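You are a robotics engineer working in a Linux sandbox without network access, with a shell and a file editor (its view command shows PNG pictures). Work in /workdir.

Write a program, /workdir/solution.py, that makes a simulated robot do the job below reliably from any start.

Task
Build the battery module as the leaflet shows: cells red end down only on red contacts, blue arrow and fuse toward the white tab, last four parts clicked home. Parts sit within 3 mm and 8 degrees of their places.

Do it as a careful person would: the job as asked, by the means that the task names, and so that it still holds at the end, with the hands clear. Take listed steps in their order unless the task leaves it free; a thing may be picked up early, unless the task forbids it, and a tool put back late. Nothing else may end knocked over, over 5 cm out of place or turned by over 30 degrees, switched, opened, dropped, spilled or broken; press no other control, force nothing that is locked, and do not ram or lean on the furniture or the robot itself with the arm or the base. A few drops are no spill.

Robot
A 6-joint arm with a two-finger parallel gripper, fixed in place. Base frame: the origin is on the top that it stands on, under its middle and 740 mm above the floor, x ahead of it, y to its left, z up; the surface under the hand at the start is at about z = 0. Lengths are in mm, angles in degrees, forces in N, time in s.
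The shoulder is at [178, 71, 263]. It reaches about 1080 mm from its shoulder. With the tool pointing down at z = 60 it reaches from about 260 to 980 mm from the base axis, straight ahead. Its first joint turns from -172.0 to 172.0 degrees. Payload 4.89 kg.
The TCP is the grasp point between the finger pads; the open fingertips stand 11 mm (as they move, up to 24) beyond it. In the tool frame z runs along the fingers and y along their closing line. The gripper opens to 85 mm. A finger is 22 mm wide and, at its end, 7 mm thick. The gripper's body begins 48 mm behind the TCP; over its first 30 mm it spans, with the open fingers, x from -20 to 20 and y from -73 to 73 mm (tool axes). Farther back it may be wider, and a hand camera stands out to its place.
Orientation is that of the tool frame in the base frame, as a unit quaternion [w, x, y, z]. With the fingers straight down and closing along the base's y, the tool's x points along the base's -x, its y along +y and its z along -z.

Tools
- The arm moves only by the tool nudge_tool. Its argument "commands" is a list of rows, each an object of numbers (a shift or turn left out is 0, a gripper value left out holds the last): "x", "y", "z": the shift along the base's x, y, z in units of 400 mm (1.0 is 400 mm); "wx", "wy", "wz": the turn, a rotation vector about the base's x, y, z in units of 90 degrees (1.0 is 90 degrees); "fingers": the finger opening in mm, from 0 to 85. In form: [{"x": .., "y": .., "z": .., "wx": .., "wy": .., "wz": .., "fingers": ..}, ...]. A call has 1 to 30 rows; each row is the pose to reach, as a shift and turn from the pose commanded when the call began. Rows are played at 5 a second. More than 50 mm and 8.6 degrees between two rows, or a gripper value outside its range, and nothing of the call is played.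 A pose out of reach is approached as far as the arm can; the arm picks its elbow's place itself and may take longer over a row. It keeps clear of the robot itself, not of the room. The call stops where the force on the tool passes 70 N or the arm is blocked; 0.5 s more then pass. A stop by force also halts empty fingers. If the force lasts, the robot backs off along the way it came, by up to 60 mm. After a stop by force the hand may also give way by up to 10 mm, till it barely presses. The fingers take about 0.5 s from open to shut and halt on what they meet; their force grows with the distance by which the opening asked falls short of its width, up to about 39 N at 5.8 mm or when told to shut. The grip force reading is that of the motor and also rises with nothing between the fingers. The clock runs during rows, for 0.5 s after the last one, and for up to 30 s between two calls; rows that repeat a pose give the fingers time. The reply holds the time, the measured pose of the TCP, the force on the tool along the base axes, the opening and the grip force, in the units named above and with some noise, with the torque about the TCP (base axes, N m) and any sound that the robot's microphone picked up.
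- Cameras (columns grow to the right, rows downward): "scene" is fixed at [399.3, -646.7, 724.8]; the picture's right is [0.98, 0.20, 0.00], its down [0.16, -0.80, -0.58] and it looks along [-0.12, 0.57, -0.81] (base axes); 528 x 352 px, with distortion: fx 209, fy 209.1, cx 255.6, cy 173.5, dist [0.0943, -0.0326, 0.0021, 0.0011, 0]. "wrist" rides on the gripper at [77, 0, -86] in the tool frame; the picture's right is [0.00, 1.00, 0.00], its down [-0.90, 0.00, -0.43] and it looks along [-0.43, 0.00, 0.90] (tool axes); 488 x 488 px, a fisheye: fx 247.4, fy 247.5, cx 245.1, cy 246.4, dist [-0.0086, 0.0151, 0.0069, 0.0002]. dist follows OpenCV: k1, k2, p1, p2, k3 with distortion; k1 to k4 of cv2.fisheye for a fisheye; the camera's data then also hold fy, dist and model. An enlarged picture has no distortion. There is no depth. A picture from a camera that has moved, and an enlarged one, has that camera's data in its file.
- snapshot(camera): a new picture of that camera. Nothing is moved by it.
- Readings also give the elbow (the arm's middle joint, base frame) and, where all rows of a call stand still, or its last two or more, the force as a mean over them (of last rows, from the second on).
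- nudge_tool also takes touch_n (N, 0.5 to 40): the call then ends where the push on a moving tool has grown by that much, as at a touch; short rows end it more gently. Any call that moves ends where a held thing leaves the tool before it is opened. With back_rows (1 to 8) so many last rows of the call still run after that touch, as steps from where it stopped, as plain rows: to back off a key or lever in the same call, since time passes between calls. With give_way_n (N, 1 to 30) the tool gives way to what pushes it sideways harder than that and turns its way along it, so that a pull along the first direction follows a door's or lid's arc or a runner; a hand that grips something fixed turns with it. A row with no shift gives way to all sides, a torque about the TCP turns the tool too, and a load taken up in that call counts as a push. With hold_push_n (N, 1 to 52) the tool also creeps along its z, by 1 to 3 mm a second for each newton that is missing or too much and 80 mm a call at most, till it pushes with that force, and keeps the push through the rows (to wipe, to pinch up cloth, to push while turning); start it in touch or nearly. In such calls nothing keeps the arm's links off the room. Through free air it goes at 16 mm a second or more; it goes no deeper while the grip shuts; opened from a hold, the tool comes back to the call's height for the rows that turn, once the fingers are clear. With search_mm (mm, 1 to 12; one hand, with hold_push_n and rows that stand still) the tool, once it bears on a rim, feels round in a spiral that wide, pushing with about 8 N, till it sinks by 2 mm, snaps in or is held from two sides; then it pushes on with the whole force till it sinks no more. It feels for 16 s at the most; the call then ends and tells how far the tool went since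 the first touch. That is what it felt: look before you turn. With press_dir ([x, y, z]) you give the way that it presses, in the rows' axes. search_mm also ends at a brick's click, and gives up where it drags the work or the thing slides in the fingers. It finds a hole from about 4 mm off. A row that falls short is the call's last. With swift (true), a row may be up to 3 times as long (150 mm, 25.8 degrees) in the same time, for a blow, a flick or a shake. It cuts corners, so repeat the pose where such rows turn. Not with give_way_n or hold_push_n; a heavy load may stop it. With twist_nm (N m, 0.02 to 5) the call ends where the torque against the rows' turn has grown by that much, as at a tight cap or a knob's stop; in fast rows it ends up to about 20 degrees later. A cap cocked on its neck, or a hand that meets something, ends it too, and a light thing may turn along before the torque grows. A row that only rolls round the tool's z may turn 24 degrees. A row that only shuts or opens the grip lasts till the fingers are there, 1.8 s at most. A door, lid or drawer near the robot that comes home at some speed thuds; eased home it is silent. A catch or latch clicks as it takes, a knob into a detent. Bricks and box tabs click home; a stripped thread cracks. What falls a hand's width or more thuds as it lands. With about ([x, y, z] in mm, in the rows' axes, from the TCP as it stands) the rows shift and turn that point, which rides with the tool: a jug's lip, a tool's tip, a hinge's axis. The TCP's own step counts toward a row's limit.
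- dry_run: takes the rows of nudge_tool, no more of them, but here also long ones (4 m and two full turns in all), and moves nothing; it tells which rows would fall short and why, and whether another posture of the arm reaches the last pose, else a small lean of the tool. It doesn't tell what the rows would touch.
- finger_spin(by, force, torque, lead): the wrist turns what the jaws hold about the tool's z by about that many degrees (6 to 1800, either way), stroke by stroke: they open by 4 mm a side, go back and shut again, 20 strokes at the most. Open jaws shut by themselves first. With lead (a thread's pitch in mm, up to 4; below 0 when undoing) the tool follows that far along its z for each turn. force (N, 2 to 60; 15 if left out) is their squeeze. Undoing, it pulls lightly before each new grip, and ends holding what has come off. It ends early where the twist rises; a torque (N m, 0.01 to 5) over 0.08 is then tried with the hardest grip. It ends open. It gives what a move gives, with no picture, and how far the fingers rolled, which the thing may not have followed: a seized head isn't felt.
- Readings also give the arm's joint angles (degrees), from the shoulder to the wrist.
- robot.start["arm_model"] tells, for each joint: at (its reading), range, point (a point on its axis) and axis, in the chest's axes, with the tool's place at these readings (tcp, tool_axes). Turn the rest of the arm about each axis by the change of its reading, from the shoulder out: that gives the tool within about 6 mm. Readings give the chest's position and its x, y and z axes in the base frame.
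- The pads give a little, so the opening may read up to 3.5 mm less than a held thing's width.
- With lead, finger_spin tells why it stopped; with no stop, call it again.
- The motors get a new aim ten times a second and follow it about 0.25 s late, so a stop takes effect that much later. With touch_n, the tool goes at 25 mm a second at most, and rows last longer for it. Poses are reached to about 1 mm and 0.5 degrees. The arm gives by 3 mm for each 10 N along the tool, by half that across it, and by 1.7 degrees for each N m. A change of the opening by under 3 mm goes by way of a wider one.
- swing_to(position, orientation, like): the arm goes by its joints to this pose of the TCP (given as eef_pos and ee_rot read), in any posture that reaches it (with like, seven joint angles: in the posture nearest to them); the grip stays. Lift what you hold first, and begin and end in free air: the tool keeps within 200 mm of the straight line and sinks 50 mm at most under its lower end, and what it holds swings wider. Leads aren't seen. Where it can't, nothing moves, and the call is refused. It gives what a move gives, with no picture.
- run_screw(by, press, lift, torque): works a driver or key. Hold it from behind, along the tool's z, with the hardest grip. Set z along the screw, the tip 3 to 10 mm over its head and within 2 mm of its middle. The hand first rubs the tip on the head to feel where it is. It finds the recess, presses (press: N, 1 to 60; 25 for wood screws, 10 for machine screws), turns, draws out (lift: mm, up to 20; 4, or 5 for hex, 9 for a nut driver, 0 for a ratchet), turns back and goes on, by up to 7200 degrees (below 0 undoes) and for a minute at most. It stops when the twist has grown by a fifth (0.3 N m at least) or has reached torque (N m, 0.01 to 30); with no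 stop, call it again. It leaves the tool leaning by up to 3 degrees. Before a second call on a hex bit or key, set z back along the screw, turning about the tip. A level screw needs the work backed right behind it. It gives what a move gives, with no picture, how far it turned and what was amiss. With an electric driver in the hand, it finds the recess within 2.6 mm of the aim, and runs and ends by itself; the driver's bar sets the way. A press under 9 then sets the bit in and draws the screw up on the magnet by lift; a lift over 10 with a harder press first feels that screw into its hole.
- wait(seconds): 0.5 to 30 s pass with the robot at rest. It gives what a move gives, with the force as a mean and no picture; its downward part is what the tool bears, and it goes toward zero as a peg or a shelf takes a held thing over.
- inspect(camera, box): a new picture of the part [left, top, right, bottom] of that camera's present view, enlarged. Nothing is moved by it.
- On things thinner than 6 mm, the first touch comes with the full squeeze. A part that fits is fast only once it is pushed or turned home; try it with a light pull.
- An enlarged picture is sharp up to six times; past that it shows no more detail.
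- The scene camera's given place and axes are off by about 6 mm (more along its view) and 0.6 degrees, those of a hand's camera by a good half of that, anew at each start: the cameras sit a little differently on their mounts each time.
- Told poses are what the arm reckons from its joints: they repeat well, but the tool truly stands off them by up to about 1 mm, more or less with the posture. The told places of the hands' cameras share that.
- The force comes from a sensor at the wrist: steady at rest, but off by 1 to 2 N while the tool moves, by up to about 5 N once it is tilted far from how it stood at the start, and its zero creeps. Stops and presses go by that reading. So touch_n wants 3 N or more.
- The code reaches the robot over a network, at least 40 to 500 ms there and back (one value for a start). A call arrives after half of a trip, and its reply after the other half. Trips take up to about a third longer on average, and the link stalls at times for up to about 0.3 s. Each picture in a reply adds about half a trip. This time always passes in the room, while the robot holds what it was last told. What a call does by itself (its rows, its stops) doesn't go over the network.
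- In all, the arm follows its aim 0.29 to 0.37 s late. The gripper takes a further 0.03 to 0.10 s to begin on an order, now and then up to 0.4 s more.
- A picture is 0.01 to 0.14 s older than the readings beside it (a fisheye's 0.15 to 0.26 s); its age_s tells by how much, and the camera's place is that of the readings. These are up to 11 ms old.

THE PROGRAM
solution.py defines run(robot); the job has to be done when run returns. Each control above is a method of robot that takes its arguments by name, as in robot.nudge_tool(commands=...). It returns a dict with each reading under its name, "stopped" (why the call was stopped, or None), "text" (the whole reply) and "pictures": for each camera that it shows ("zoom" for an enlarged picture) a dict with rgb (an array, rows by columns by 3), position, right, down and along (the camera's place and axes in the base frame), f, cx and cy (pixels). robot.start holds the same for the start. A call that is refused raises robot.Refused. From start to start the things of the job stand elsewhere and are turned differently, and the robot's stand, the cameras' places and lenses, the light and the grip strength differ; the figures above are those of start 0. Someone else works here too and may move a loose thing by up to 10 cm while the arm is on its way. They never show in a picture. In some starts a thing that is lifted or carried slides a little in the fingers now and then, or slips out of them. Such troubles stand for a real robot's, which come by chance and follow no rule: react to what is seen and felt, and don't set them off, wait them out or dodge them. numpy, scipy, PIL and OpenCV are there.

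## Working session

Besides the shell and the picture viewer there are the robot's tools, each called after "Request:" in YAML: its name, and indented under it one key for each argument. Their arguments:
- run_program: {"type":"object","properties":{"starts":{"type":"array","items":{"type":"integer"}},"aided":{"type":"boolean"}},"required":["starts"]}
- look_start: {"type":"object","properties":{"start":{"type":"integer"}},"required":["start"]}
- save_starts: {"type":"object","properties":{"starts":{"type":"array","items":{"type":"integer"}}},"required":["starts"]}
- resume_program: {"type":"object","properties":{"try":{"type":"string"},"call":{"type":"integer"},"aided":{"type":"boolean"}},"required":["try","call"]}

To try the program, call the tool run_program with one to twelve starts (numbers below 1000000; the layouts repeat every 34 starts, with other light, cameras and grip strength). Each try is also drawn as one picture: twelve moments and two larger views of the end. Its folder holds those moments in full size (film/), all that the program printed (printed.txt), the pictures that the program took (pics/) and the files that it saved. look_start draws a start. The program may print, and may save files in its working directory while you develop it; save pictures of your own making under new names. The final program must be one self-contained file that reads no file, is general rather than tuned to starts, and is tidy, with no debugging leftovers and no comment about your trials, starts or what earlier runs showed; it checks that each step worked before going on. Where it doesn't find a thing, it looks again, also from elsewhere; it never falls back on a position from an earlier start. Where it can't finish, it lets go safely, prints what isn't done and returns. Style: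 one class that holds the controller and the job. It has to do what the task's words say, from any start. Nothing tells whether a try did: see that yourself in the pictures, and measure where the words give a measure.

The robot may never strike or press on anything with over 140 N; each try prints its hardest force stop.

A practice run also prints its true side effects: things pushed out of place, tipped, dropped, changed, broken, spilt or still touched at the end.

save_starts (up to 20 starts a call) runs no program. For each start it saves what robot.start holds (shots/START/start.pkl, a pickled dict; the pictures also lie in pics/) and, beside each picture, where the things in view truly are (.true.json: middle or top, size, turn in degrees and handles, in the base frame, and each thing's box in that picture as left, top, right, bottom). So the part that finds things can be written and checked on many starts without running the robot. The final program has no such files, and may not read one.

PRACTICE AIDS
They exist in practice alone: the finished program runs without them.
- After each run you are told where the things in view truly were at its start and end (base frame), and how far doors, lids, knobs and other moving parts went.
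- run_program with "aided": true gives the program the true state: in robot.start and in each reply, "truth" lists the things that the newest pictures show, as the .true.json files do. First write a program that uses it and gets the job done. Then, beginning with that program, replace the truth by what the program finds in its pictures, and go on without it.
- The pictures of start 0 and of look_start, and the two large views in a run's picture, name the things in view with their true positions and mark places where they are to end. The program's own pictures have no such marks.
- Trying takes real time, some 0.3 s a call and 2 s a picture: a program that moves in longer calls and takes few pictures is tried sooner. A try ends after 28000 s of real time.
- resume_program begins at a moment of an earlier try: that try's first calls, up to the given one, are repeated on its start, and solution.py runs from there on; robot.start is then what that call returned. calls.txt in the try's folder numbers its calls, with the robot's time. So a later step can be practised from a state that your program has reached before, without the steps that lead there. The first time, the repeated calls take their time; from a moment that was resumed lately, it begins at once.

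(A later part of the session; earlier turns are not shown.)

```bash
cd /workdir && cat dev/p5_arm.py dev/p6_motion.py
```

```text
# ---------------------------------------------------------------- the arm and the hand, as balls

SHOULDER = np.array([60.0, 0.0, 263.0])
UPPER_ARM, FOREARM, WRIST_SIDE, WRIST_LINK, TOOL_LENGTH = 425.0, 392.0, 134.0, 100.0, 242.0
ROLL_LIMIT = 170.0
STAND = [block(-130, 152, -220, 146, 68, 100), disc(75, 100, 335, SHOULDER[:2]), disc(28, 100, 1200, (-82, -170))]
OPEN = 85.0
GIVE = 0.2  # mm for each N across the tool


def tip_length(opening):
    """How far the fingertips stand beyond the TCP."""
    return float(np.interp(opening, [0, 14, 26, 40, 60, 85], [24.1, 24.4, 23.9, 22.6, 18.8, 10.7]))


def finger_solids(opening):
    tip, inner = tip_length(opening), max(opening, 0.0) / 2
    parts = ((11.5, inner - 0.3, inner + 9, tip - 38, tip + 0.5), (14, inner + 3, inner + 32, tip - 60, tip - 24))
    return [block(-w, w, *sorted((side * y0, side * y1)), z0, z1) for w, y0, y1, z0, z1 in parts for side in (1, -1)] \
        + [block(-21, 21, -74, 74, -150, -47)]


def hand_balls(opening):
    """Rows of x, y, z, radius and the room that the ball should have, in the tool's frame."""
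    tip, inner = tip_length(opening), opening / 2
    finger = [(x, inner + 3.6, tip - back, 3.6, 3) for x in (-7.6, 0, 7.6) for back in (3.6, 12, 20)]
    finger += [(x, inner + 8, tip - 30, 8, 4) for x in (-5, 5)]
    finger += [(0, inner + 18, tip - 46, 14, 5), (0, inner / 2 + 38, -64, 16, 8), (0, inner / 3 + 10, -58, 20, 8)]
    body = [(0, 0, z, 40, 12) for z in (-100, -130, -165, -200)]
    cameras = [(84, 0, -98, 23, 12), (55, 0, -110, 14, 12), (-52, 0, -90, 26, 12)]
    return np.array(finger + [(x, -y, z, r, room) for x, y, z, r, room in finger] + body + cameras, float)


def grip_of(frame, at, yaw, lean, spare):
    """The tool's pose for a pinch on a part that rests in frame.

    Where the floor keeps leaning tips short of the point, the hand goes on till the pads' low corners are beside it.
    """
    slant = np.radians(abs(lean))
    depth = min(at.depth, (at.point[2] - at.floor - 11.0 * np.sin(slant)) / np.cos(slant))
    onward = shift(*polar(2.0 * max(-depth, 0.0) * np.sign(lean), yaw))
    pose = frame @ onward @ hand(*at.point, yaw, lean) @ shift(z=depth - tip_length(at.width))
    return Record(pose=pose, at=at, lean=lean, opening=at.width + spare,
                  pivot=shift(*carry(inverse(pose) @ frame, at.point)))


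def along_pads(move, pivot):
    """What is left of a move of a held part, as the pads only let it slide along them and swing about the pivot's y."""
    local = inverse(pivot) @ move @ pivot
    return pivot @ shift(local[0, 3], 0, local[2, 3]) @ turn(y=rotation_vector(local)[1]) @ inverse(pivot)


def holds(grip, gap):
    """Whether fingers that read this gap have the part between them."""
    vague = 0.0 if grip.at.builds else 6.0
    return max(grip.at.width - 4.5 - vague, grip.at.width / 3) < gap < grip.at.width + 2.5 + vague


def grips_of(kind, pose):
    frame = footing(kind, pose)
    grips = [grip_of(frame, at, yaw, lean, spare) for at in PINCHES.get((kind, rest_of(pose)), ())
             for yaw in at.yaws for lean in at.leans for spare in at.spares]
    if (kind, rest_of(pose)) == ("case", SIDE):
        return [grip for grip in grips if grip.at.point[0] * grip.pose[:3, 2] @ frame[:3, 0] < 0]
    return grips


def posture(poses):
    """For a stack of tool poses: whether the arm reaches each, the last joint's angle and the links' balls."""
    ahead = poses[:, :3, 2]
    wrist = poses[:, :3, 3] - TOOL_LENGTH * ahead
    out = wrist - SHOULDER
    radius = np.hypot(out[:, 0], out[:, 1])
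    swing = np.arctan2(out[:, 1], out[:, 0]) - np.arcsin(np.minimum(WRIST_SIDE / np.maximum(radius, 1.0), 1.0))
    side = np.column_stack([-np.sin(swing), np.cos(swing), np.zeros(len(poses))])
    link = unit(np.cross(ahead, side))
    bend = wrist - WRIST_LINK * link
    chord = bend - WRIST_SIDE * side - SHOULDER
    span = np.linalg.norm(chord, axis=1, keepdims=True)
    along = (UPPER_ARM ** 2 - FOREARM ** 2 + span ** 2) / (2 * span)
    across = np.sqrt(np.maximum(UPPER_ARM ** 2 - along ** 2, 0.0))
    elbow = SHOULDER + along * unit(chord) + across * np.cross(unit(chord), side)
    facing = -poses[:, :3, 0]
    roll = np.degrees(np.arctan2(-np.sum(np.cross(facing, link) * ahead, axis=1), np.sum(facing * link, axis=1)))
    reached = (span[:, 0] > 170) & (span[:, 0] < UPPER_ARM + FOREARM - 8) & (radius > WRIST_SIDE + 60)
    centres = [wrist, wrist - 50 * link, bend, bend - 65 * side, bend - 130 * side]
    centres += [elbow + share * (SHOULDER + chord - elbow) for share in np.linspace(0, 0.85, 6)]
    radii = [52, 46, 52, 50, 56] + [60] + [46] * 5
    return reached & (np.abs(roll) < ROLL_LIMIT), roll, np.stack(centres, axis=1), np.array(radii, float)


def within_reach(pose):
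    """The pose, drawn in toward the shoulder as far as the arm's length asks."""
    inward = np.append(unit(SHOULDER[:2] - pose[:2, 3]), 0.0)
    options = [pose] + [shift(*(inward * length)) @ pose for length in range(15, 150, 15)]
    return options[np.argmax(posture(np.array(options))[0])]


def leaning(pose):
    """A tool pose as the rotation vector that leans it from straight down, and its yaw before that."""
    lean = unit(np.cross([0.0, 0.0, -1.0], pose[:3, 2])) * (180.0 - tilt(pose))
    return lean, bearing(-(turn(*-lean) @ pose)[:3, 0])


def straight(start, goal, step=45.0, step_turn=8.0):
    """The poses after start on the direct way to the goal."""
    move, twist = spot(goal) - spot(start), rotation_vector(goal @ inverse(start))
    count = max(1, int(np.ceil(max(np.linalg.norm(move) / step, np.linalg.norm(twist) / step_turn))))
    poses = []
    for share in np.arange(1, count + 1) / count:
        poses.append(turn(*(twist * share)) @ start)
        poses[-1][:3, 3] = spot(start) + move * share
    return poses


def joined(corners, step=45.0):
    """The poses after the first corner on the direct ways from each to the next."""
    return [pose for start, goal in zip(corners, corners[1:]) for pose in straight(start, goal, step)]


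def way_up(pose, height, slant):
    """The corners of a way from the pose up to that height: back along the fingers by up to slant, then straight up."""
    corners = [pose]
    if height > pose[2, 3]:
        corners.append(pose @ shift(z=-min((pose[2, 3] - height) / min(pose[2, 2], -0.5), slant)))
        if height > corners[-1][2, 3] + 1:
            corners.append(shift(z=height - corners[-1][2, 3]) @ corners[-1])
        corners[-1] = within_reach(corners[-1])
    return corners


def swing_round(start, goal, bulge):
    """The poses after start on a way round the first joint that keeps the last joint within its range."""
    ends = []
    for pose, roll in zip((start, goal), posture(np.array([start, goal]))[1]):
        out, (lean, yaw) = spot(pose) - SHOULDER, leaning(pose)
        azimuth = bearing(out)
        plain_yaw = azimuth - 15.0 - roll
        ends.append(np.array([np.hypot(out[0], out[1]), azimuth, pose[2, 3], plain_yaw + wrap(yaw - plain_yaw), *lean]))
    change = ends[1] - ends[0]
    length = np.linalg.norm([abs(change[0]) + 3 * bulge, np.radians(change[1]) * (max(ends[0][0], ends[1][0]) + bulge),
                             change[2]])
    count = max(1, int(np.ceil(max(length / 45.0, np.linalg.norm(change[3:]) / 7.5))))
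    poses = []
    for share in np.arange(1, count + 1) / count:
        radius, azimuth, z, yaw, *lean = ends[0] + change * share
        place = SHOULDER[:2] + polar(radius + bulge * np.sin(np.pi * share), azimuth)
        poses.append(shift(*place, z) @ turn(*lean) @ hand(0, 0, 0, yaw))
    return poses


def rows_between(start, poses):
    """The rows of nudge_tool for these poses, with the turn carried on past half a circle."""
    rows, before = [], np.zeros(3)
    for pose in poses:
        twist = rotation_vector(pose @ inverse(start))
        before = min(twist, twist - 360.0 * unit(twist), key=lambda option: np.linalg.norm(option - before))
        values = np.append((spot(pose) - spot(start)) / 400.0, before / 90.0)
        rows.append(dict(zip(("x", "y", "z", "wx", "wy", "wz"), map(float, values))))
    return rows


# ---------------------------------------------------------------- the job

def step_of(kind, on, at, entry, slack, rest=UP, clear=0.0, click=0.0):
    """The part goes to at in the frame of the part named on.

    It is felt in from entry above that, and is past all that it can catch on at slack.  The hand lets go
    at clear above it at the latest.  click is the hardest push for a part that snaps in.
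    """
    return Record(kind=kind, on=on, at=at, entry=entry, slack=slack, rest=rest, clear=clear, click=click)


STEPS = [step_of("cell", "base", (*POCKETS[k], CONTACT_Z), 24, 2.5) for k in (1, 3, 5)] \
    + [step_of("cell", "base", (*POCKETS[k], CONTACT_Z), 70, 2.5, DOWN, clear=18) for k in (0, 2, 4)] \
    + [step_of("cell", "base", (*POCKETS[6], CONTACT_Z), 70, 2.5, clear=18),
       step_of("bus plate", "base", (0, 0, CONTACT_Z + 56.5), 13, 2.8),
       step_of("sleeve", "bus plate", (0, 0, 12), 47, 4),
       step_of("board", "bus plate", (0, 0, 38), 21, 4),
       step_of("cap", "board", (0, 0, 2.5), 18, 5, click=26),
       step_of("fuse", "board", (25, 0, 4.3), 16, 8, clear=5, click=14),
       step_of("case", "base", (0, 0, RIM_Z), 133, 4, click=26),
       step_of("lid", "case", (0, 0, 129.5), 14, 4, clear=14, click=26)]
PRESS_POINTS = {"cap": (0, 0, 18), "fuse": (0, 0, 33), "case": (0, 42, 136), "lid": (0, 0, 14)}
SIDE_STEPS = [polar(1.2, way) for way in (0, 180, 90, 270)] \
    + [polar(2.3, way) for way in (0, 180, 90, 270, 45, 225, 135, 315)]
FURNITURE = ("leaflet", "rack", "rest", "fuse block")
LOOKOUTS = [(50, 240), (50, 0), (50, -240), (190, 130), (190, -130), (-70, 130), (-70, -130), (50, 430), (50, -430)]
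CHART_SIZE = (420, 630)
HOVER, LIFT, LID_REST, TRIES = 45.0, 18.0, 3.5, 12


class ModuleBuilder:
    """The controller and the job.  A step that goes wrong raises RuntimeError and is tried anew."""

    def __init__(self, robot):
        self.robot = robot
        self.reading = robot.start
        self.aim = self.tool
        self.opening = OPEN
        self.lens = make_view(robot.start["pictures"]["wrist"])
        self.mount = inverse(self.tool) @ self.lens.pose
        self.mount_error = np.eye(4)
        self.steps = list(STEPS)
        self.base = None
        self.chart = None
        self.fixed = []
        self.things = []
        self.built = []
        self.held = None
        self.left_at = None
        self.snaps = 0
        self.failures = 0
        self.chance = np.random.default_rng(0)

    # ------------------------------------------------------------ readings and plain moves

    @property
    def tool(self):
        w, x, y, z = self.reading["ee_rot"]
        pose = shift(*self.reading["eef_pos"])
        pose[:3, :3] = Rotation.from_quat([x, y, z, w]).as_matrix()
        return pose

    @property
    def force(self):
        return np.array(self.reading["wrist_force"])

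    @property
    def gap(self):
        return self.reading["finger_gap"]

    def ask(self, control, **arguments):
        """Calls one of the robot's controls, and keeps count of the parts heard to snap in and to pop out."""
        try:
            reply = getattr(self.robot, control)(**arguments)
        except self.robot.Refused as refusal:
            raise RuntimeError(f"the robot refused: {refusal}") from refusal
        for line in reply["text"].splitlines():
            if line.startswith("heard:"):
                self.snaps += line.count("snap") - line.count("pop")
                print('DBG', line, self.snaps, control)  #DBG
        return reply

    def play(self, poses, **options):
        """Moves through poses that lie a row apart.  Returns whether the last one was reached."""
        for first in range(0, len(poses), 30):
            part = poses[first:first + 30]
            rows = [{**row, "fingers": float(self.opening)} for row in rows_between(self.aim, part)]
            self.reading = self.ask("nudge_tool", commands=rows, **options)
            cut = bool(self.reading["stopped"]) or "out of reach" in self.reading["text"]
            self.aim = self.tool if cut else part[-1]
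            if self.held and self.gap < self.held.grip.at.width and not holds(self.held.grip, self.gap):
                kind, self.held = self.held.kind, None
                raise RuntimeError(f"the {kind} has left the fingers")
            if cut:
                return False
        return True

    def arrive(self, poses, **options):
        """Plays a way through free air.  It ends with a short row, which the arm meets most exactly, and a rest."""
        goal, before = poses[-1], ([self.aim] + poses)[-2]
        back = spot(before) - spot(goal)
        last = shift(*(3.0 * unit(back) if np.linalg.norm(back) > 3.0 else (0, 0, 3.0))) @ goal
        if not self.play(poses[:-1] + [last, goal, goal], **options):
            raise RuntimeError(f"the arm did not get there ({self.reading['stopped'] or 'out of reach'})")
        if np.linalg.norm(self.force) < 6:
            self.aim = self.tool

    def move(self, goal, step=45.0):
        """Goes straight to a goal close by.  The way is not planned, so wide turns and swings are refused.

        A held part may slide and so reach further than is known: it is lowered with a stop at a touch.
        """
        if apart(goal, self.aim) > 70 or np.linalg.norm(rotation_vector(goal @ inverse(self.aim))) > 30:
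            raise RuntimeError("the goal has changed too much for a direct move")
        lowering = self.held and goal[2, 3] < self.aim[2, 3] - 5
        self.arrive(straight(self.aim, goal, step), **({"touch_n": 8.0} if lowering else {}))

    def feel(self, goal, push=5.0, step=4.0, slow=8.0):
        """Moves toward the goal, the last stretch slowly.  Returns whether it touched something on the way."""
        ahead = spot(goal) - spot(self.aim)
        near = shift(*(-unit(ahead) * slow)) @ goal
        fast = straight(self.aim, near, step) if np.linalg.norm(ahead) > slow + 2 else []
        return not self.play(fast + straight(([self.aim] + fast)[-1], goal, 1.6), touch_n=push)

    def creep(self, floor, limit, unloaded):
        """Goes down bit by bit, till the tool is at floor, a snap or pop is heard, or it pushes with limit.

        The arm strays sideways under load, which would lever snapped parts loose, so it yields to side forces.
        """
        snaps = self.snaps
        for _ in range(50):
            load = self.force - unloaded
            if self.tool[2, 3] <= floor or self.snaps != snaps or load[2] > limit:
                break
            self.play([shift(*(GIVE * load[:2] * (load[2] > 1.5)), -0.8) @ self.aim])
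            print('DBG creep', round(self.tool[2, 3] - floor, 1), self.force - unloaded)  #DBG

    def ease_off(self):
        self.play([self.tool] * 2)

    def set_fingers(self, opening):
        self.opening = min(opening, OPEN)
< truncated lines 306-417 >
...and, self.held.solids))
        return view

    def close_up(self, shape, pose, margin=8.0):
        """An enlarged picture of the place where this shape should be."""
        points = carry(pose, np.vstack([rim for solid in shape.solids for rim in (solid.lower, solid.upper)]))
        self.lens.pose = self.tool @ self.mount @ self.mount_error
        pixels = project(self.lens, points)
        nearest = np.linalg.norm(points - spot(self.lens.pose), axis=1).min()
        half = max(np.ptp(pixels, axis=0).max() / 2 + margin * self.lens.focal[0] / nearest, 30.0)
        size = np.array(self.lens.rgb.shape[1::-1])
        middle = np.clip((pixels.min(axis=0) + pixels.max(axis=0)) / 2, 40, size - 40)
        box = [*np.maximum(middle - half, 0), *np.minimum(middle + half, size)]
        reply = self.ask("inspect", camera="wrist", box=[int(round(edge)) for edge in box])
        return self.take_picture(reply["pictures"]["zoom"])

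    def overview(self, place, facing):
        """A wide picture from high above the place, or from as near to that as the arm gets."""
        middle = SHOULDER[:2] + polar(600, 0.8 * bearing(place - SHOULDER[:2]))
        goals = [hand(*(place + share * (middle - place) + polar(self.mount[0, 3], yaw)), 340, yaw)
                 for share in (0.0, 0.2, 0.4, 0.6) for yaw in facing + np.array([180, 0, 150, 210])]
        if not self.held:
            self.opening = OPEN
        self.travel(*self.with_room(goals))
        return self.snapshot()

    def look_from_above(self, thing, anew=False):
        """Brings the hand over the thing, where nothing hides it from the camera; anew, to see it from another side."""
        shape, eye = SHAPES[thing.kind], spot(self.aim @ self.mount)
        middle = carry(thing.pose, [0, 0, shape.height / 2])
        top = max(carry(thing.pose, rim)[:, 2].max() for solid in shape.solids for rim in (solid.lower, solid.upper))
        goals = [hand(*middle[:2], top, yaw, lean) @ shift(z=-110) for lean in (0, 15, -15, 30, -30, 45, -45)
                 for yaw in range(0, 360, 30)]
        self.opening = OPEN
        cost = self.effort(goals) + 15 * np.array([180 - tilt(goal) for goal in goals]) + self.scatter(60, len(goals))
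        if anew:
            cost += [20 * max(110 - np.linalg.norm(spot(goal @ self.mount) - eye), 0) for goal in goals]
        ranked = [k for k in np.argsort(cost) if self.free_room([goals[k]])[0] >= 1][:24]
        ranked.sort(key=lambda k: cost[k] + 1500 * self.covered(thing, goals[k]))
        self.travel(*(goals[k] for k in ranked))

    def covered(self, thing, tool):
        """The share of the thing that others hide from the camera, with the tool at this pose."""
        rims = np.vstack([thing.solids[0].lower[::3], thing.solids[0].upper[::3]])
        return np.mean(hidden(carry(thing.pose, rims), spot(tool @ self.mount), self.screens_near(thing)))

    def screens_near(self, thing):
        others = [other for other in self.things + self.built if other is not thing and other.kind not in FURNITURE]
        near = [(other.pose, other.solids) for other in others if apart(other.pose, thing.pose) < 160]
        return near + [(np.eye(4), STAND[:1])]

    def find_base(self):
        """The base's rough pose, from where the hand is or from an arc of places round the robot."""
        self.move(shift(z=340 - self.aim[2, 3]) @ self.aim)
        for azimuth in (None, *(bearing(spot(self.aim)) + change for change in (0, 35, -35, 70, 105, -70))):
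            try:
                view = self.snapshot() if azimuth is None else self.overview(polar(560, azimuth), azimuth + 90)
            except RuntimeError:
                continue
            for _, pose in matches(make_chart([view], shift(*view.pose[:2, 3]), (450, 450)), BASE_PATTERN, 1, 0.6):
                return pose
        raise RuntimeError("the base is not to be seen")

    def set_up(self):
        """Finds the base and the things round it, and measures on the base how the camera sits on the hand."""
        self.mount_error, self.fixed = np.eye(4), []
        self.base = self.find_base()
        views = [self.overview(carry(self.base, [*place, 0])[:2], bearing(self.base[:3, 0])) for place in LOOKOUTS[:3]]
        for _, pose in matches(make_chart(views, self.base, (120, 120)), BASE_PATTERN, 1, 0.5):
            self.base = pose
        self.take_stock(views)
        x, y = self.base[:2, 3]
        straight_on = bearing(spot(self.base) - SHOULDER) - 15
        rolls = np.array([135, 45, -45, -135]) * np.sign(posture(self.aim[None])[1][0] + 0.01)
        close = []
        for roll, z in zip(rolls, (200, 110, 200, 110)):
            goals = [hand(x, y, z + more, straight_on - roll + change)
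                     for more in (0, 40, 80) for change in (0, 20, -20)]
            self.travel(*self.with_room(goals, 1.5))
            close.append(self.close_up(SHAPES["base"], self.base))
        self.base, self.mount_error, support = calibrate(close, self.base)
        print('DBG cal', round(support, 2), spot(self.base), bearing(self.base[:3, 0]), spot(self.mount_error), rotation_vector(self.mount_error))  #DBG
        if support < 0.6:
            raise RuntimeError("the base's contacts are not to be made out")
        for view in views:
            view.pose = view.pose @ self.mount_error
        self.fixed = []
        self.take_stock(views)
        self.survey(views)

    def take_stock(self, views):
        """Finds the parts that are not built in yet, and what else stands on the table."""
        astray = [thing for thing in self.things if thing.floor]
        known = self.fixed + astray + ([self.held] if self.held else [])
        wanted = Counter([step.kind for step in self.steps] + list(FURNITURE)) - Counter(thing.kind for thing in known)
        leaflets = [thing for thing in self.fixed if thing.kind == "leaflet"]
        self.chart = make_chart(views, self.base, CHART_SIZE)
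        hide(self.chart, np.eye(4), STAND)
        hide(self.chart, self.base, SHAPES["fixture"].solids[1:])
        for thing in leaflets + astray + self.built:
            hide(self.chart, thing.pose, thing.solids)
        found = find_things(self.chart, wanted, 0.6 if self.failures < 3 else 0.45)
        self.fixed = [thing_at("fixture", self.base)] + leaflets + [thing for thing in found if thing.kind == "leaflet"]
        self.things = astray + [thing for thing in found if thing.kind != "leaflet"]
        print('DBG stock', [(t.kind, *carry(t.pose, [0, 0, SHAPES[t.kind].height / 2])[:2].round().astype(int).tolist(), round(t.score, 2)) for t in found if t.score < 0.85 or len(self.built) == 99], 'missing', dict(wanted - Counter(thing.kind for thing in found)))  #DBG

    def survey(self, views=()):
        """Looks the table over, from more places as long as a tall thing or the next part is missing."""
        views, needed = list(views), {"cell", "case", *(step.kind for step in self.steps[:1])}
        for count in range(3, len(LOOKOUTS) + 1, 2):
            if len(views) < count:
                places = [carry(self.base, [*place, 0])[:2] + self.scatter(15, 2)
                          for place in LOOKOUTS[len(views):count]]
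                for place in sorted(places, key=lambda place: np.linalg.norm(place - self.aim[:2, 3])):
                    views.append(self.overview(place, bearing(self.base[:3, 0])))
                self.take_stock(views)
            found = self.things + ([self.held] if self.held else [])
            missing = Counter(step.kind for step in self.steps) - Counter(thing.kind for thing in found)
            if count > min(self.failures, 8) and len(self.fixed) > 1 and not needed & set(missing):
                return
        chart = make_chart(views, self.base, CHART_SIZE)
        for thing in self.fixed + self.things:
            if thing.kind in ("leaflet", "board", "cell"):
                hide(chart, thing.pose, thing.solids)
        known = self.fixed + self.things + self.built
        strays = [find_stray(chart, kind, known) for kind in missing if kind in STRAY_COLOURS]
        self.things += [stray for stray in strays if stray] + find_things(self.chart, missing, patterns=FALLEN)

    def check_table(self, but=None):
        """Makes sure that the loose things near the hand still lie where they did."""
        view = self.snapshot()
        for thing in self.things:
            if thing is not but and thing.kind not in FURNITURE and thing.pattern:
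                colour, z, flat, _ = thing.pattern.patches[0]
                points = carry(upright(footing(thing.kind, thing.pose)), [[x, y, z] for x, y in flat[::7]])
                eye, pixels = spot(view.pose), project(view, points)
                screens = self.screens_near(thing) + view.screens
                seen = (unit(eye - points)[:, 2] > 0.6) & (np.linalg.norm(pixels - view.centre, axis=1) < view.focal[0])
                seen &= within(view, pixels) & ~hidden(points, eye, screens)
                if seen.mean() > 0.9 and sample(colour_classes(view)[colour], pixels[seen]).max() < 0.3:
                    raise RuntimeError(f"the {thing.kind} has been moved")

    def locate(self, thing, views, span):
        """Fits a loose thing's shape to close pictures; it may lie askew on something."""
        shape, rest, screens = SHAPES[thing.kind], rest_of(thing.pose), self.screens_near(thing)
        lying = resting(thing.kind, rest)
        place = footing(thing.kind, thing.pose)
        if span:
            yaws = range(0, 360 if rest == SIDE else max(shape.period, 1), 10)
            guesses = [standing(*place[:2, 3], thing.floor, yaw) @ lying for yaw in yaws]
            place = scan(views, shape, guesses, span, 2.5, screens) @ inverse(lying)
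        level = upright(place)
        level[2, 3] = thing.floor
        fits = [fit(views, shape, level @ lying, [4, 4, 0, 0, 0, 8], level, screens=screens)]
        if thing.kind == "cell" and rest != SIDE and not thing.floor:
            eye = spot(views[-1].pose)
            raised = shift(*(RACK_Z * (eye - spot(level)) / (eye[2] - 50))) @ level
            raised[2, 3] = RACK_Z
            fits.append(fit(views, shape, raised @ lying, [4, 4, 0, 0, 0, 0], level, screens=screens))
        if max(support for _, support in fits) < 0.5:
            start = scan(views, shape, [level @ turn(z=yaw) @ lying for yaw in range(-10, 11, 5)], 9, 1.0, screens)
            fits.append(fit(views, shape, start, [4, 4, 0, 0, 0, 8], None, FINE, screens))
        pose, support = max(fits, key=lambda result: result[1])
        if support < 0.8 and (thing.kind, rest) != ("case", UP):
            starts = [place] + [level @ shift(z=4) @ turn(*polar(9, way)) for way in range(0, 360, 90)]
            for start in starts[:5 if thing.kind in ("board", "fuse") or rest == SIDE else 1]:
                askew = fit(views, shape, start @ lying, [5, 5, 6, 9, 9, 8], start,
                            (4, 3, 2, 2, 1.2, 0.8, 0.8), screens)
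                if askew[1] > support + 0.06:
                    pose, support = askew[0], askew[1] - 0.05
        self.debug('locate', thing.kind, views, pose, support, screens, [round(f[1], 2) for f in fits])  #DBG
        return pose, support

    def examine(self, thing):
        """Goes over a loose thing and measures it; from two sides if it lies in some odd way.  Returns the pictures."""
        shape = SHAPES[thing.kind]
        span = 40.0 if (thing.kind, rest_of(thing.pose)) == ("case", SIDE) else 15.0
        self.look_from_above(thing)
        self.check_table(but=thing)
        views = [self.close_up(shape, thing.pose, span + 1)]
        pose, support = self.locate(thing, views, span)
        unsure = self.failures and support < (0.45 if thing.kind in REVERSIBLE else 0.7)
        if thing.kind in LYING and (thing.floor or unsure):
            views = [self.close_up(shape, thing.pose, 40)]
            self.look_from_above(thing, anew=True)
            views.append(self.close_up(shape, thing.pose, 40))
            pose, support = self.locate(thing, views, span)
            middle = carry(thing.pose, [0, 0, shape.height / 2])
            free, merit = fit_freely(views, shape, middle, self.screens_near(thing))
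            self.debug('free', thing.kind, views, free, merit, self.screens_near(thing))  #DBG
            if merit > support + 0.05:
                pose, support = free, merit
                thing.floor = footing(thing.kind, pose)[2, 3]
        self.confirm(thing, views[-1], pose, support)
        if (thing.kind, rest_of(thing.pose)) == ("case", SIDE):
            self.read_label(thing)
        return views

    def read_label(self, case):
        """Looks at a lying case from both sides, and takes the end nearer to its label for the bottom."""
        shape, prints, screens = SHAPES["case"], np.zeros(2), self.screens_near(case)
        middle, lengthwise = carry(case.pose, [0, 0, shape.height / 2]), bearing(case.pose[:3, 2])
        for side in (90, -90):
            goals = [hand(*middle, lengthwise + side + change, lean) @ shift(z=-170)
                     for lean in (40, 25, 10, -5) for change in (0, 30, -30)]
            goals = [goal for goal in self.with_room(goals) if self.covered(case, goal) < 0.4]
            if goals:
                self.travel(*goals)
                view = self.close_up(shape, case.pose)
                prints += [lettering(view, case.pose, z, screens) for z in (LABEL_Z, shape.height - LABEL_Z)]
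                self.debug('label', 'case', [view], case.pose, 0, (), prints)  #DBG
        if prints[1] > prints[0]:
            case.pose = case.pose @ resting("case", DOWN)

    def confirm(self, thing, view, pose, support):
        """Takes over a measured pose, if the thing's edges and colours bear it out."""
        least = 0.6 if thing.kind in STRAY_COLOURS else 0.35
        if support < least or painted(view, SHAPES[thing.kind], pose, self.screens_near(thing)) < 0.4:
            thing.floor = 0.0
            raise RuntimeError(f"the {thing.kind} is not where it was seen")
        thing.pose = righted(thing.kind, pose)

    def look_in_hand(self):
        """Measures how the held part sits between the fingers, where it may have slid or swung."""
        held, shape = self.held, SHAPES[self.held.kind]
        guess, pivot = self.tool @ held.in_hand, self.tool @ held.grip.pivot
        view = self.close_up(shape, guess, 14)
        view.screens += self.screens_near(thing_at(held.kind, guess))
        pose, support = fit_in_hand(view, shape, guess, pivot)
        self.debug('in hand', held.kind, [view], pose, support, (), spot(inverse(self.tool) @ pose) - spot(held.in_hand), rotation_vector(inverse(self.tool) @ pose @ inverse(held.in_hand)))  #DBG
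        if support < 0.33:
            held.in_hand, held.doubt = shift(z=15) @ held.as_taken, 25.0
            raise RuntimeError(f"the {held.kind} is not to be made out in the hand")
        held.in_hand = inverse(self.tool) @ along_pads(pose @ inverse(guess), pivot) @ guess
```

```bash
cd /workdir && sed -n 112,232p dev/p6_motion.py
```

```text
    def set_fingers(self, opening):
        self.opening = min(opening, OPEN)
        self.play([self.aim] * 3)

    def back_off(self, length=HOVER):
        self.move(self.aim @ shift(z=-length), 15)

    def withdraw(self):
        """Goes into free air, straight up or, with an empty hand, back along the fingers if there is more room."""
        self.aim = self.tool
        ways = [[shift(*(way * length)) @ self.aim for length in range(10, 260, 10)]
                for way in ([np.array([0, 0, 1.0])] + ([] if self.held else [-self.aim[:3, 2]]))]
        rooms = [np.minimum(self.free_room(way), 1.5) for way in ways]
        best = int(np.argmax([room[:10].sum() for room in rooms]))
        self.play(ways[best][:max(np.argmax(rooms[best]), 2) + 1], touch_n=12.0)

    # ------------------------------------------------------------ planning ways

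    def obstacles(self, but=None, wary=False):
        """wary widens the tall loose things by as far as someone may have moved them."""
        found = [(thing.pose, thing.solids) for thing in self.fixed + self.things + self.built if thing is not but]
        for thing in self.things if wary else ():
            if thing.kind in ("cell", "case") and rest_of(thing.pose) != SIDE:
                solid = thing.solids[-1]
                found.append((shift(*thing.pose[:2, 3]), [disc(solid.half[0] + 100, 0, solid.upper[0, 2] + RACK_Z)]))
        return found + [(np.eye(4), STAND)]

    def room(self, poses, opening, load=None, but=None, wary=False):
        """For each tool pose, the least clearance as a share of what it should be: 1 is enough."""
        poses = np.array(poses)
        reached, _, links, radii = posture(poses)
        balls = hand_balls(opening)
        off_table = balls[:, 4] > 3
        if load is not None:
            balls, off_table = np.vstack([balls, load]), np.append(off_table, np.ones(len(load), bool))
        centres = np.concatenate([np.einsum("nij,bj->nbi", poses[:, :3, :3], balls[:, :3]) + poses[:, None, :3, 3],
                                  links], axis=1)
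        gaps = np.where(np.append(off_table, np.ones(len(radii), bool)), centres[..., 2], np.inf)
        for pose, solids in self.obstacles(but, wary):
            reach = 130 + max(np.linalg.norm(np.abs(solid.middle) + solid.half) for solid in solids)
            near = np.sum((centres - pose[:3, 3]) ** 2, axis=-1) < reach ** 2
            gaps[near] = np.minimum(gaps[near], distance(solids, carry(inverse(pose), centres[near])))
        share = (gaps - np.append(balls[:, 3], radii)) / np.append(balls[:, 4], np.full(len(radii), 20.0))
        return np.where(reached, np.minimum(share.min(axis=1), 3.0), -9.0)

    def free_room(self, poses, wary=False):
        """The room for the hand as it is now, with what it holds."""
        if self.held is None:
            return self.room(poses, self.opening, wary=wary)
        rims = np.vstack([rim[::3 if solid.round else 1]
                          for solid in self.held.solids for rim in (solid.lower, solid.upper)])
        load = np.column_stack([carry(self.held.in_hand, rims), np.tile([3.0, 10.0], (len(rims), 1))])
        return self.room(poses, self.held.grip.at.width, load, wary=wary)

    def with_room(self, poses, least=1.0):
        return [pose for pose, room in zip(poses, self.free_room(poses)) if room >= least]

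    def in_reach(self, poses):
        picks = np.unique(np.linspace(0, len(poses) - 1, 30).round().astype(int))
        reply = self.ask("dry_run", commands=rows_between(self.aim, [poses[k] for k in picks]))
        return "fall short" not in reply["text"]

    def way_to(self, goal, wary):
        """The lowest clear way: out and up, round the first joint, and down and in."""
        start = self.aim
        needed = np.clip(self.free_room([start, goal]).min() - 0.15, -9.0, 1.0 if wary else 0.7)
        lowest, far, checks = min(start[2, 3], goal[2, 3]), apart(start, goal) > 120, 0
        options = itertools.product(range(0, 400, 25), (0, 80, 160), (400, 30))
        for rise, bulge, slant in sorted(options, key=lambda option: option[0] + option[1]):
            up, down = (way_up(pose, lowest + rise, slant) for pose in (start, goal))
            crossing = swing_round(up[-1], down[-1], bulge)
            if self.free_room(crossing, far and wary).min() < (1.0 if rise or far else needed):
                continue
            way = joined(up) + crossing + joined(down[::-1])
            if self.free_room(joined([start] + way, 16.0)).min() >= needed:
                if self.in_reach(way):
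                    return way
                checks += 1
                print('DBG dry run falls short', rise, bulge, spot(goal))  #DBG
                if checks == 8:
                    break
        return None

    def travel(self, *goals):
        """Goes to the first of the goals that a clear way leads to, and returns its number."""
        for wary, (number, goal) in itertools.product((True, False), enumerate(goals[:6])):
            way = self.way_to(goal, wary)
            if way is not None:
                if number or not wary: print('DBG travel option', number, wary)  #DBG
                self.arrive(way)
                return number
        print('DBG no way', spot(self.aim), [spot(g) for g in goals[:3]], self.free_room([self.aim, *goals[:6]]))  #DBG
        raise RuntimeError("there is no clear way")

    def effort(self, goals):
        """How far the last joint has to turn for each goal, with a charge for the ends of its range."""
        rolls = posture(np.array([self.aim, *goals]))[1]
        return np.abs(rolls[1:] - rolls[0]) + 4 * np.maximum(np.abs(rolls[1:]) - 140, 0)

    def scatter(self, size, count):
        """Random numbers that grow with the failures at this step, so that no try repeats the one before."""
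        return self.chance.uniform(-size, size, count) * min(self.failures, 4)

    # ------------------------------------------------------------ looking

    def take_picture(self, picture):
        view = make_view(picture, self.mount_error)
        view.screens = [(self.tool, finger_solids(self.gap))]
        return view

    def snapshot(self):
        view = self.take_picture(self.ask("snapshot", camera="wrist")["pictures"]["wrist"])
        if self.held:
            view.screens.append((self.tool @ self.held.in_hand, self.held.solids))
        return view

    def close_up(self, shape, pose, margin=8.0):
        """An enlarged picture of the place where this shape should be."""
        points = carry(pose, np.vstack([rim for solid in shape.solids for rim in (solid.lower, solid.upper)]))
        self.lens.pose = self.tool @ self.mount @ self.mount_error
```

```bash
cd /workdir && cat dev/p2_shapes.py; cat dev/hooks.py
```

```text
# ---------------------------------------------------------------- the parts, as convex solids and flat marks

def circle(radius, z, at=(0, 0), corners=36):
    return np.array([[*(polar(radius, a) + at), z] for a in np.linspace(0, 360, corners, endpoint=False)])


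def rectangle(x0, x1, y0, y1, z):
    return np.array([[x0, y0, z], [x1, y0, z], [x1, y1, z], [x0, y1, z]], float)


def prism(lower, top, drawn=True):
    upper = lower * [1, 1, 0] + [0, 0, top]
    sides = unit(np.roll(lower, -1, axis=0) - lower)[:, [1, 0, 2]] * [1, -1, 0]
    low, high = lower.min(axis=0), upper.max(axis=0)
    return Record(lower=lower, upper=upper, round=len(lower) > 4, drawn=drawn,
                  middle=(low + high) / 2, half=(high - low) / 2,
                  normals=np.vstack([sides, [0, 0, 1], [0, 0, -1]]),
                  offsets=np.append(np.sum(sides * lower, axis=1), [top, -lower[0, 2]]))


def disc(radius, z0, z1, at=(0, 0), drawn=True):
    return prism(circle(radius, z0, at, 36 if radius > 6 else 12), z1, drawn)


def block(x0, x1, y0, y1, z0, z1, drawn=True):
    return prism(rectangle(x0, x1, y0, y1, z0), z1, drawn)


def shape_of(solids, marks=(), spacing=2.0, paint=(), period=0):
    """paint holds (colour, points); the shape looks the same after a turn by period, 0 if it is round."""
    return Record(solids=solids, marks=marks, spacing=spacing, paint=paint, period=period,
                  height=max(solid.upper[0, 2] for solid in solids))


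def distance(solids, points):
    """From each point to the nearest of the solids; below 0 inside."""
    nearest = np.full(points.shape[:-1], np.inf)
    for solid in solids:
        off = np.abs(points - solid.middle)
        if solid.round:
            off = np.stack([np.hypot(off[..., 0], off[..., 1]), off[..., 2]], axis=-1) - solid.half[1:]
        else:
            off = off - solid.half
        nearest = np.minimum(nearest, np.linalg.norm(np.maximum(off, 0), axis=-1) + np.minimum(off.max(axis=-1), 0))
    return nearest


CONTACT_Z, RIM_Z, PITCH, RACK_Z, LABEL_Z = 16.0, 24.0, 27.0, 6.0, 40.0
POCKETS = [polar(PITCH, angle) for angle in range(0, 360, 60)] + [np.zeros(2)]

SHAPES = {
    "base": shape_of([disc(43, 8, CONTACT_Z, drawn=False)]
                     + [disc(4.7, CONTACT_Z, 35, polar(35.7, a), False) for a in range(30, 360, 60)]
                     + [disc(2.0, CONTACT_Z, 31, polar(15.6, a), False) for a in range(30, 360, 60)],
                     [circle(10.5, CONTACT_Z, at) for at in POCKETS]),
    "fixture": shape_of([block(-70, 70, -70, 70, 0, 8), block(-56, 56, -14, 14, 8, 24), block(-14, 14, -56, 56, 8, 24),
                         disc(43, 8, 36)]),
    "cell": shape_of([disc(13, 0.7, 51.3), disc(13, 51.3, 64.8)], [circle(4.5, 65.3, corners=18), circle(10.5, 0.2)],
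                     paint=[("red", np.vstack([circle(13.2, 58), circle(9, 65)])), ("green", circle(13.2, 28))]),
    "bus plate": shape_of([disc(40, 8, 12), block(-4, 4, -7, 7, 12, 51.5)],
                          [np.array([[30.5, -7, 12.3], [39.5, 0, 12.3], [30.5, 7, 12.3]])]
                          + [carry(turn(z=a), rectangle(-20.2, 20.2, 18.4, 28.4, 12.3)) for a in (0, 120, 240)],
                          3.0, [("blue", circle(2, 12.3, (33.5, 0), 6))], 360),
    "sleeve": shape_of([disc(16, 0, 26)], [circle(10.0, 26), circle(10.0, 0)]),
    "board": shape_of([disc(38.5, 0, 2.5), block(18.3, 31.7, -17, 17, 2.5, 16.3),
                       block(-31.7, -18.7, -13.2, 13.2, 2.5, 20)],
                      [rectangle(-4.4, 4.4, -7.4, 7.4, 2.5), rectangle(23.6, 26.4, -13.3, 13.3, 16.3)],
                      2.5, [("dark", rectangle(20.5, 29.5, -12, 12, 16.4))], 360),
    "cap": shape_of([disc(12.35, 0.3, 17.9)],
                    paint=[("blue", np.vstack([circle(8, 18.1, corners=8), circle(12.7, 9, corners=8)]))]),
    "fuse": shape_of([block(-4.25, 4.25, -14.15, 14.15, 12.1, 32.4), block(-0.4, 0.4, -12.9, -5.1, 0, 12),
                      block(-0.4, 0.4, 5.1, 12.9, 0, 12)], spacing=1.2, period=180,
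                     paint=[("orange", np.array(list(itertools.product((-4.6, 4.6), (-11, 0, 11), (16, 29)))))]),
    "case": shape_of([disc(42.8, 0, 136)], [circle(41.4, 136), circle(41.4, 0)], 4.0),
    "lid": shape_of([disc(40.6, 0, 6, drawn=False), disc(43, 6, 14)],
                    [circle(38, 14), rectangle(-2.8, 2.8, -36, 36, 14)], 3.0, period=180),
    "rack": shape_of([block(-105, 105, -55, 55, 0, RACK_Z), block(-97, 97, -47, 47, RACK_Z, 18)]),
    "rest": shape_of([block(-24, -16, -30, 30, 0, 9), block(16, 24, -30, 30, 0, 9), block(-16, 16, -4, 4, 0, 9)]),
    "fuse block": shape_of([block(-25, 25, -20, 20, 0, 4), block(-19, 19, -8, 8, 4, 18)]),
    "leaflet": shape_of([block(-195, -z / 2, -212, 212, z, z + 45) for z in range(0, 270, 45)]),
}


# ---------------------------------------------------------------- how parts rest and how they are gripped

UP, SIDE, DOWN = "up", "side", "down"
LYING = {"cell": (13.0, 32.5), "fuse": (4.5, 22.5), "sleeve": (16.0, 13.0), "cap": (12.5, 9.0), "case": (43.0, 68.0)}
REVERSIBLE = ("sleeve", "case")


def resting(kind, rest):
    """The part's pose in a level frame on the table under it; on its side, its z lies along that frame's x."""
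    if rest == SIDE:
        height, middle = LYING[kind]
        return shift(z=height) @ turn(y=90) @ shift(z=-middle)
    return np.eye(4) if rest == UP else shift(z=SHAPES[kind].height) @ turn(y=180)


def rest_of(pose):
    return UP if pose[2, 2] > 0.7 else DOWN if pose[2, 2] < -0.7 else SIDE


def righted(kind, pose):
    """Of the poses in which the part looks the same, one that is not upside down."""
    return pose @ resting(kind, DOWN) if kind in REVERSIBLE and rest_of(pose) == DOWN else pose


def footing(kind, pose):
    """The frame under a part in which it rests as in resting."""
    rest = rest_of(pose)
    if rest == SIDE:
        rolls = [pose @ turn(z=roll) for roll in np.arange(0, 360, SHAPES[kind].period or 1.0)]
        pose = min(rolls, key=lambda rolled: rolled[2, 0])
    return pose @ inverse(resting(kind, rest))


def pinch(point, width, depth, floor, yaws, leans=(0, 15, 25, 35, 45), spares=(14, 7), charge=0.0, builds=True):
    """Pads on both sides of point, their tips up to depth past it, but not below floor; leans go either way.

    charge is added to the cost of its grips.  Without builds, it only serves to get the part out into the open.
    """
    return Record(point=np.array(point, float), width=width, depth=depth, floor=floor, yaws=yaws, spares=spares,
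                  charge=charge, builds=builds, leans=sorted({side * lean for lean in leans for side in (1, -1)}))


def makeshift(*arguments, charge=1.5, **options):
    return pinch(*arguments, **options, charge=charge, builds=False)


ALL_ROUND, ACROSS, ENDWISE = range(0, 360, 15), (0, 180), (90, 270)
PINCHES = {
    ("cell", UP): [pinch((0, 0, 50), 26, 10, 0, ALL_ROUND), pinch((0, 0, 59), 26, 6, 0, ALL_ROUND, [0], charge=1)],
    ("cell", SIDE): [pinch((x, 0, 13), 26, 8, 1.5, ACROSS, charge=abs(x) / 50) for x in (0, -14, 14)]
    + [makeshift((x, 0, 13), 26, 5, 1.5, ACROSS) for x in (-28, 28)]
    + [makeshift((0, y, 13), 65, 6, 1.5, ENDWISE) for y in (0, -6, 6)],
    ("bus plate", UP): [pinch((0, 0, 40), 8, 14, 14, ENDWISE), pinch((0, 0, 40), 14, 14, 14, ACROSS, charge=0.5)],
    ("sleeve", UP): [pinch((0, 0, 16), 32, 10, 1.5, ALL_ROUND)],
    ("sleeve", SIDE): [pinch((0, 0, 16), 32, 8, 1.5, ACROSS), makeshift((0, 0, 16), 26, 8, 1.5, ENDWISE)],
    ("board", UP): [pinch((25, 0, 12), 14, 5.5, 5, ENDWISE, spares=(9,)),
                    pinch((25, 0, 12), 33.4, 5.5, 5, ACROSS, charge=1),
                    makeshift((-25.2, 0, 14), 13, 6, 5, ENDWISE), makeshift((-25.2, 0, 14), 26.4, 6, 5, ACROSS)],
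    ("cap", UP): [pinch((0, 0, 13), 25, 5, 1.5, ALL_ROUND)],
    ("cap", SIDE): [pinch((0, 0, 12.5), 25, 8, 1.5, ACROSS), makeshift((0, 0, 12.5), 18, 8, 1.5, ENDWISE)],
    ("fuse", SIDE): [pinch((0, 0, 4.5), 29, 4, 1.2, ACROSS, (0, 15, 30, 38, 45))]
    + [makeshift((x, 0, 4.5), 29, 3, 1.2, ACROSS, (0, 15)) for x in (-12, 11, 15)]
    + [makeshift((-6.1, y, 4.5), 32.8, 3, 1.2, ENDWISE, (0, 15, 25, 35)) for y in (-9, 9)]
    + [makeshift((0, 0, 4.5), 36, 3, 1.2, [a for a in ALL_ROUND if a % 90 in (30, 45, 60)], spares=(20,), charge=3)],
    ("case", UP): [pinch((*polar(41.5, a), 118), 3, 12, 0, (a + 90, a - 90), spares=(14,)) for a in ALL_ROUND],
    ("case", SIDE): [makeshift((x, y, 42), 5, 11, 0, ACROSS, (28, 35, 45), spares=(16,), charge=charge)
                     for x, charge in ((71, 0), (-71, 6)) for y in (-41, 41)],
    ("lid", UP): [pinch((0, 0, 10), 5.6, 4, 5, ENDWISE)]
    + [makeshift((*polar(40, a), 10), 6.5, 4, 5, (a + 90, a - 90), spares=(10,))
       for a in ALL_ROUND if a % 180 in range(45, 136)],
}
PINCHES.update({(kind, DOWN): PINCHES[kind, UP] for kind in ("cell", "cap")})


# ---- development hooks (not part of the final program)
import pickle, time
np.set_printoptions(precision=1, suppress=True, linewidth=200)
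_N = [0]; _T = [0]
_TR = [[]]
_ask = ModuleBuilder.ask
def _as(self, control, **arguments):
    r = _ask(self, control, **arguments)
    if control in ('inspect', 'snapshot'):
        _TR[0] = r.get('truth') or []
    return r
ModuleBuilder.ask = _as
def _true(kind, c, tight):
    ts = [t for t in _TR[0] if kind.split()[-1] == t['name'].split()[-1]]
    if not ts:
        return ''
    t = min(ts, key=lambda t: np.linalg.norm(np.array(t['centre']) - c))
    return f"| true-est {np.array(t['centre']) - c} tilt {t['tilt']} yaw {t['yaw']}"
def _debug(self, what, kind, views, pose, support, screens, *more):
    _N[0] += 1
    shape = SHAPES[kind]
    v = views[-1]
    a = v.rgb.copy()
    for u in outline(v, shape, pose, [*screens, *v.screens])[1]:
        cv2.circle(a, (int(round(u[0] * 16)), int(round(u[1] * 16))), 14, (255, 255, 0), -1, cv2.LINE_AA, 4)
    cv2.putText(a, f'{_N[0]} {what} {kind} {support:.2f}', (4, 18), 0, 0.6, (255, 0, 255), 2)
    cv2.imwrite(f'd{_N[0]:03d}.jpg', a[:, :, ::-1])
    if what != 'locate' or len(views) > 1 or support < 0.6: pickle.dump(dict(what=what, kind=kind, views=[{k: x for k, x in vars(w).items() if k not in ('slopes', 'classes')} for w in views], pose=pose, screens=screens, tool=self.tool,
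                     held=self.held), open(f'd{_N[0]:03d}.pkl', 'wb'))
    c = carry(pose, [0, 0, shape.height / 2])
    print(f'DBG {_N[0]} t{self.reading["time"]:.0f} {what} {kind} {support:.2f}', c, 'tilt', round(tilt(pose), 1), *more, _true(kind, c, 0))
ModuleBuilder.debug = _debug
_squeeze = ModuleBuilder.squeeze
def _sq(self, thing, grip):
    _squeeze(self, thing, grip)
    print('DBG squeeze gap', self.gap, 'F', self.force, 'off', spot(inverse(self.tool) @ grip.pose))
ModuleBuilder.squeeze = _sq
_play = ModuleBuilder.play
def _pl(self, poses, **options):
    try:
        return _play(self, poses, **options)
    finally:
        t = self.reading['text']; _T[0] = self.reading['time']
        if (self.reading['stopped'] and 'touch_n' not in options) or 'out of reach' in t:
            print('DBG reply', self.reading['time'], spot(self.tool), self.force, self.gap, extra(self.reading))
ModuleBuilder.play = _pl
import builtins
_log = open('log.txt', 'w')
def print(*a):
    builtins.print(*a, file=_log, flush=True)
    if not str(a[0]).startswith('DBG'):
        builtins.print(*a, '@', _T[0])
_build = ModuleBuilder.build
def _bd(self):
    state = {k: v for k, v in vars(self).items() if k not in ('robot', 'reading', 'chart', 'lens', 'set_up')}
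    if not self.failures:
        pickle.dump(state, open(f'state{len(self.built):02d}.pkl', 'wb'))
    print('DBG STEP', len(self.built), self.steps[0].kind, 't', self.reading['time'])
    return _build(self)
ModuleBuilder.build = _bd
KNOWN = ('time', 'eef_pos', 'ee_rot', 'wrist_', 'finger_gap', 'gripper_force', 'joint angles', 'elbow', 'chest', 'joints allow', 'mean force')
def extra(reading):
    return [l[:110] for l in reading['text'].split('\n') if not l.startswith(KNOWN)]
def truth(self, *names):
    r = self.robot.snapshot(camera='scene')
    print('DBG truth', [(t['name'].split()[-1], *map(int, t['centre']), int(t['yaw']), t['tilt']) for t in r.get('truth', []) if any(n in t['name'] for n in names)])
_ib = ModuleBuilder.inspect_built
def _ibt(self, step, goal):
    _ib(self, step, goal)
    if len(self.built) in (7, 12, 13, 14):
        seen = list(_TR[0])
        if len(self.built) == 13:
            seen += self.robot.snapshot(camera='wrist').get('truth') or []
        print('DBG TRUTH', len(self.built), [(t['name'], t['centre'], t['yaw'], t['tilt']) for t in seen if np.linalg.norm(np.array(t['centre'][:2]) - self.base[:2, 3]) < 50])
ModuleBuilder.inspect_built = _ibt
```

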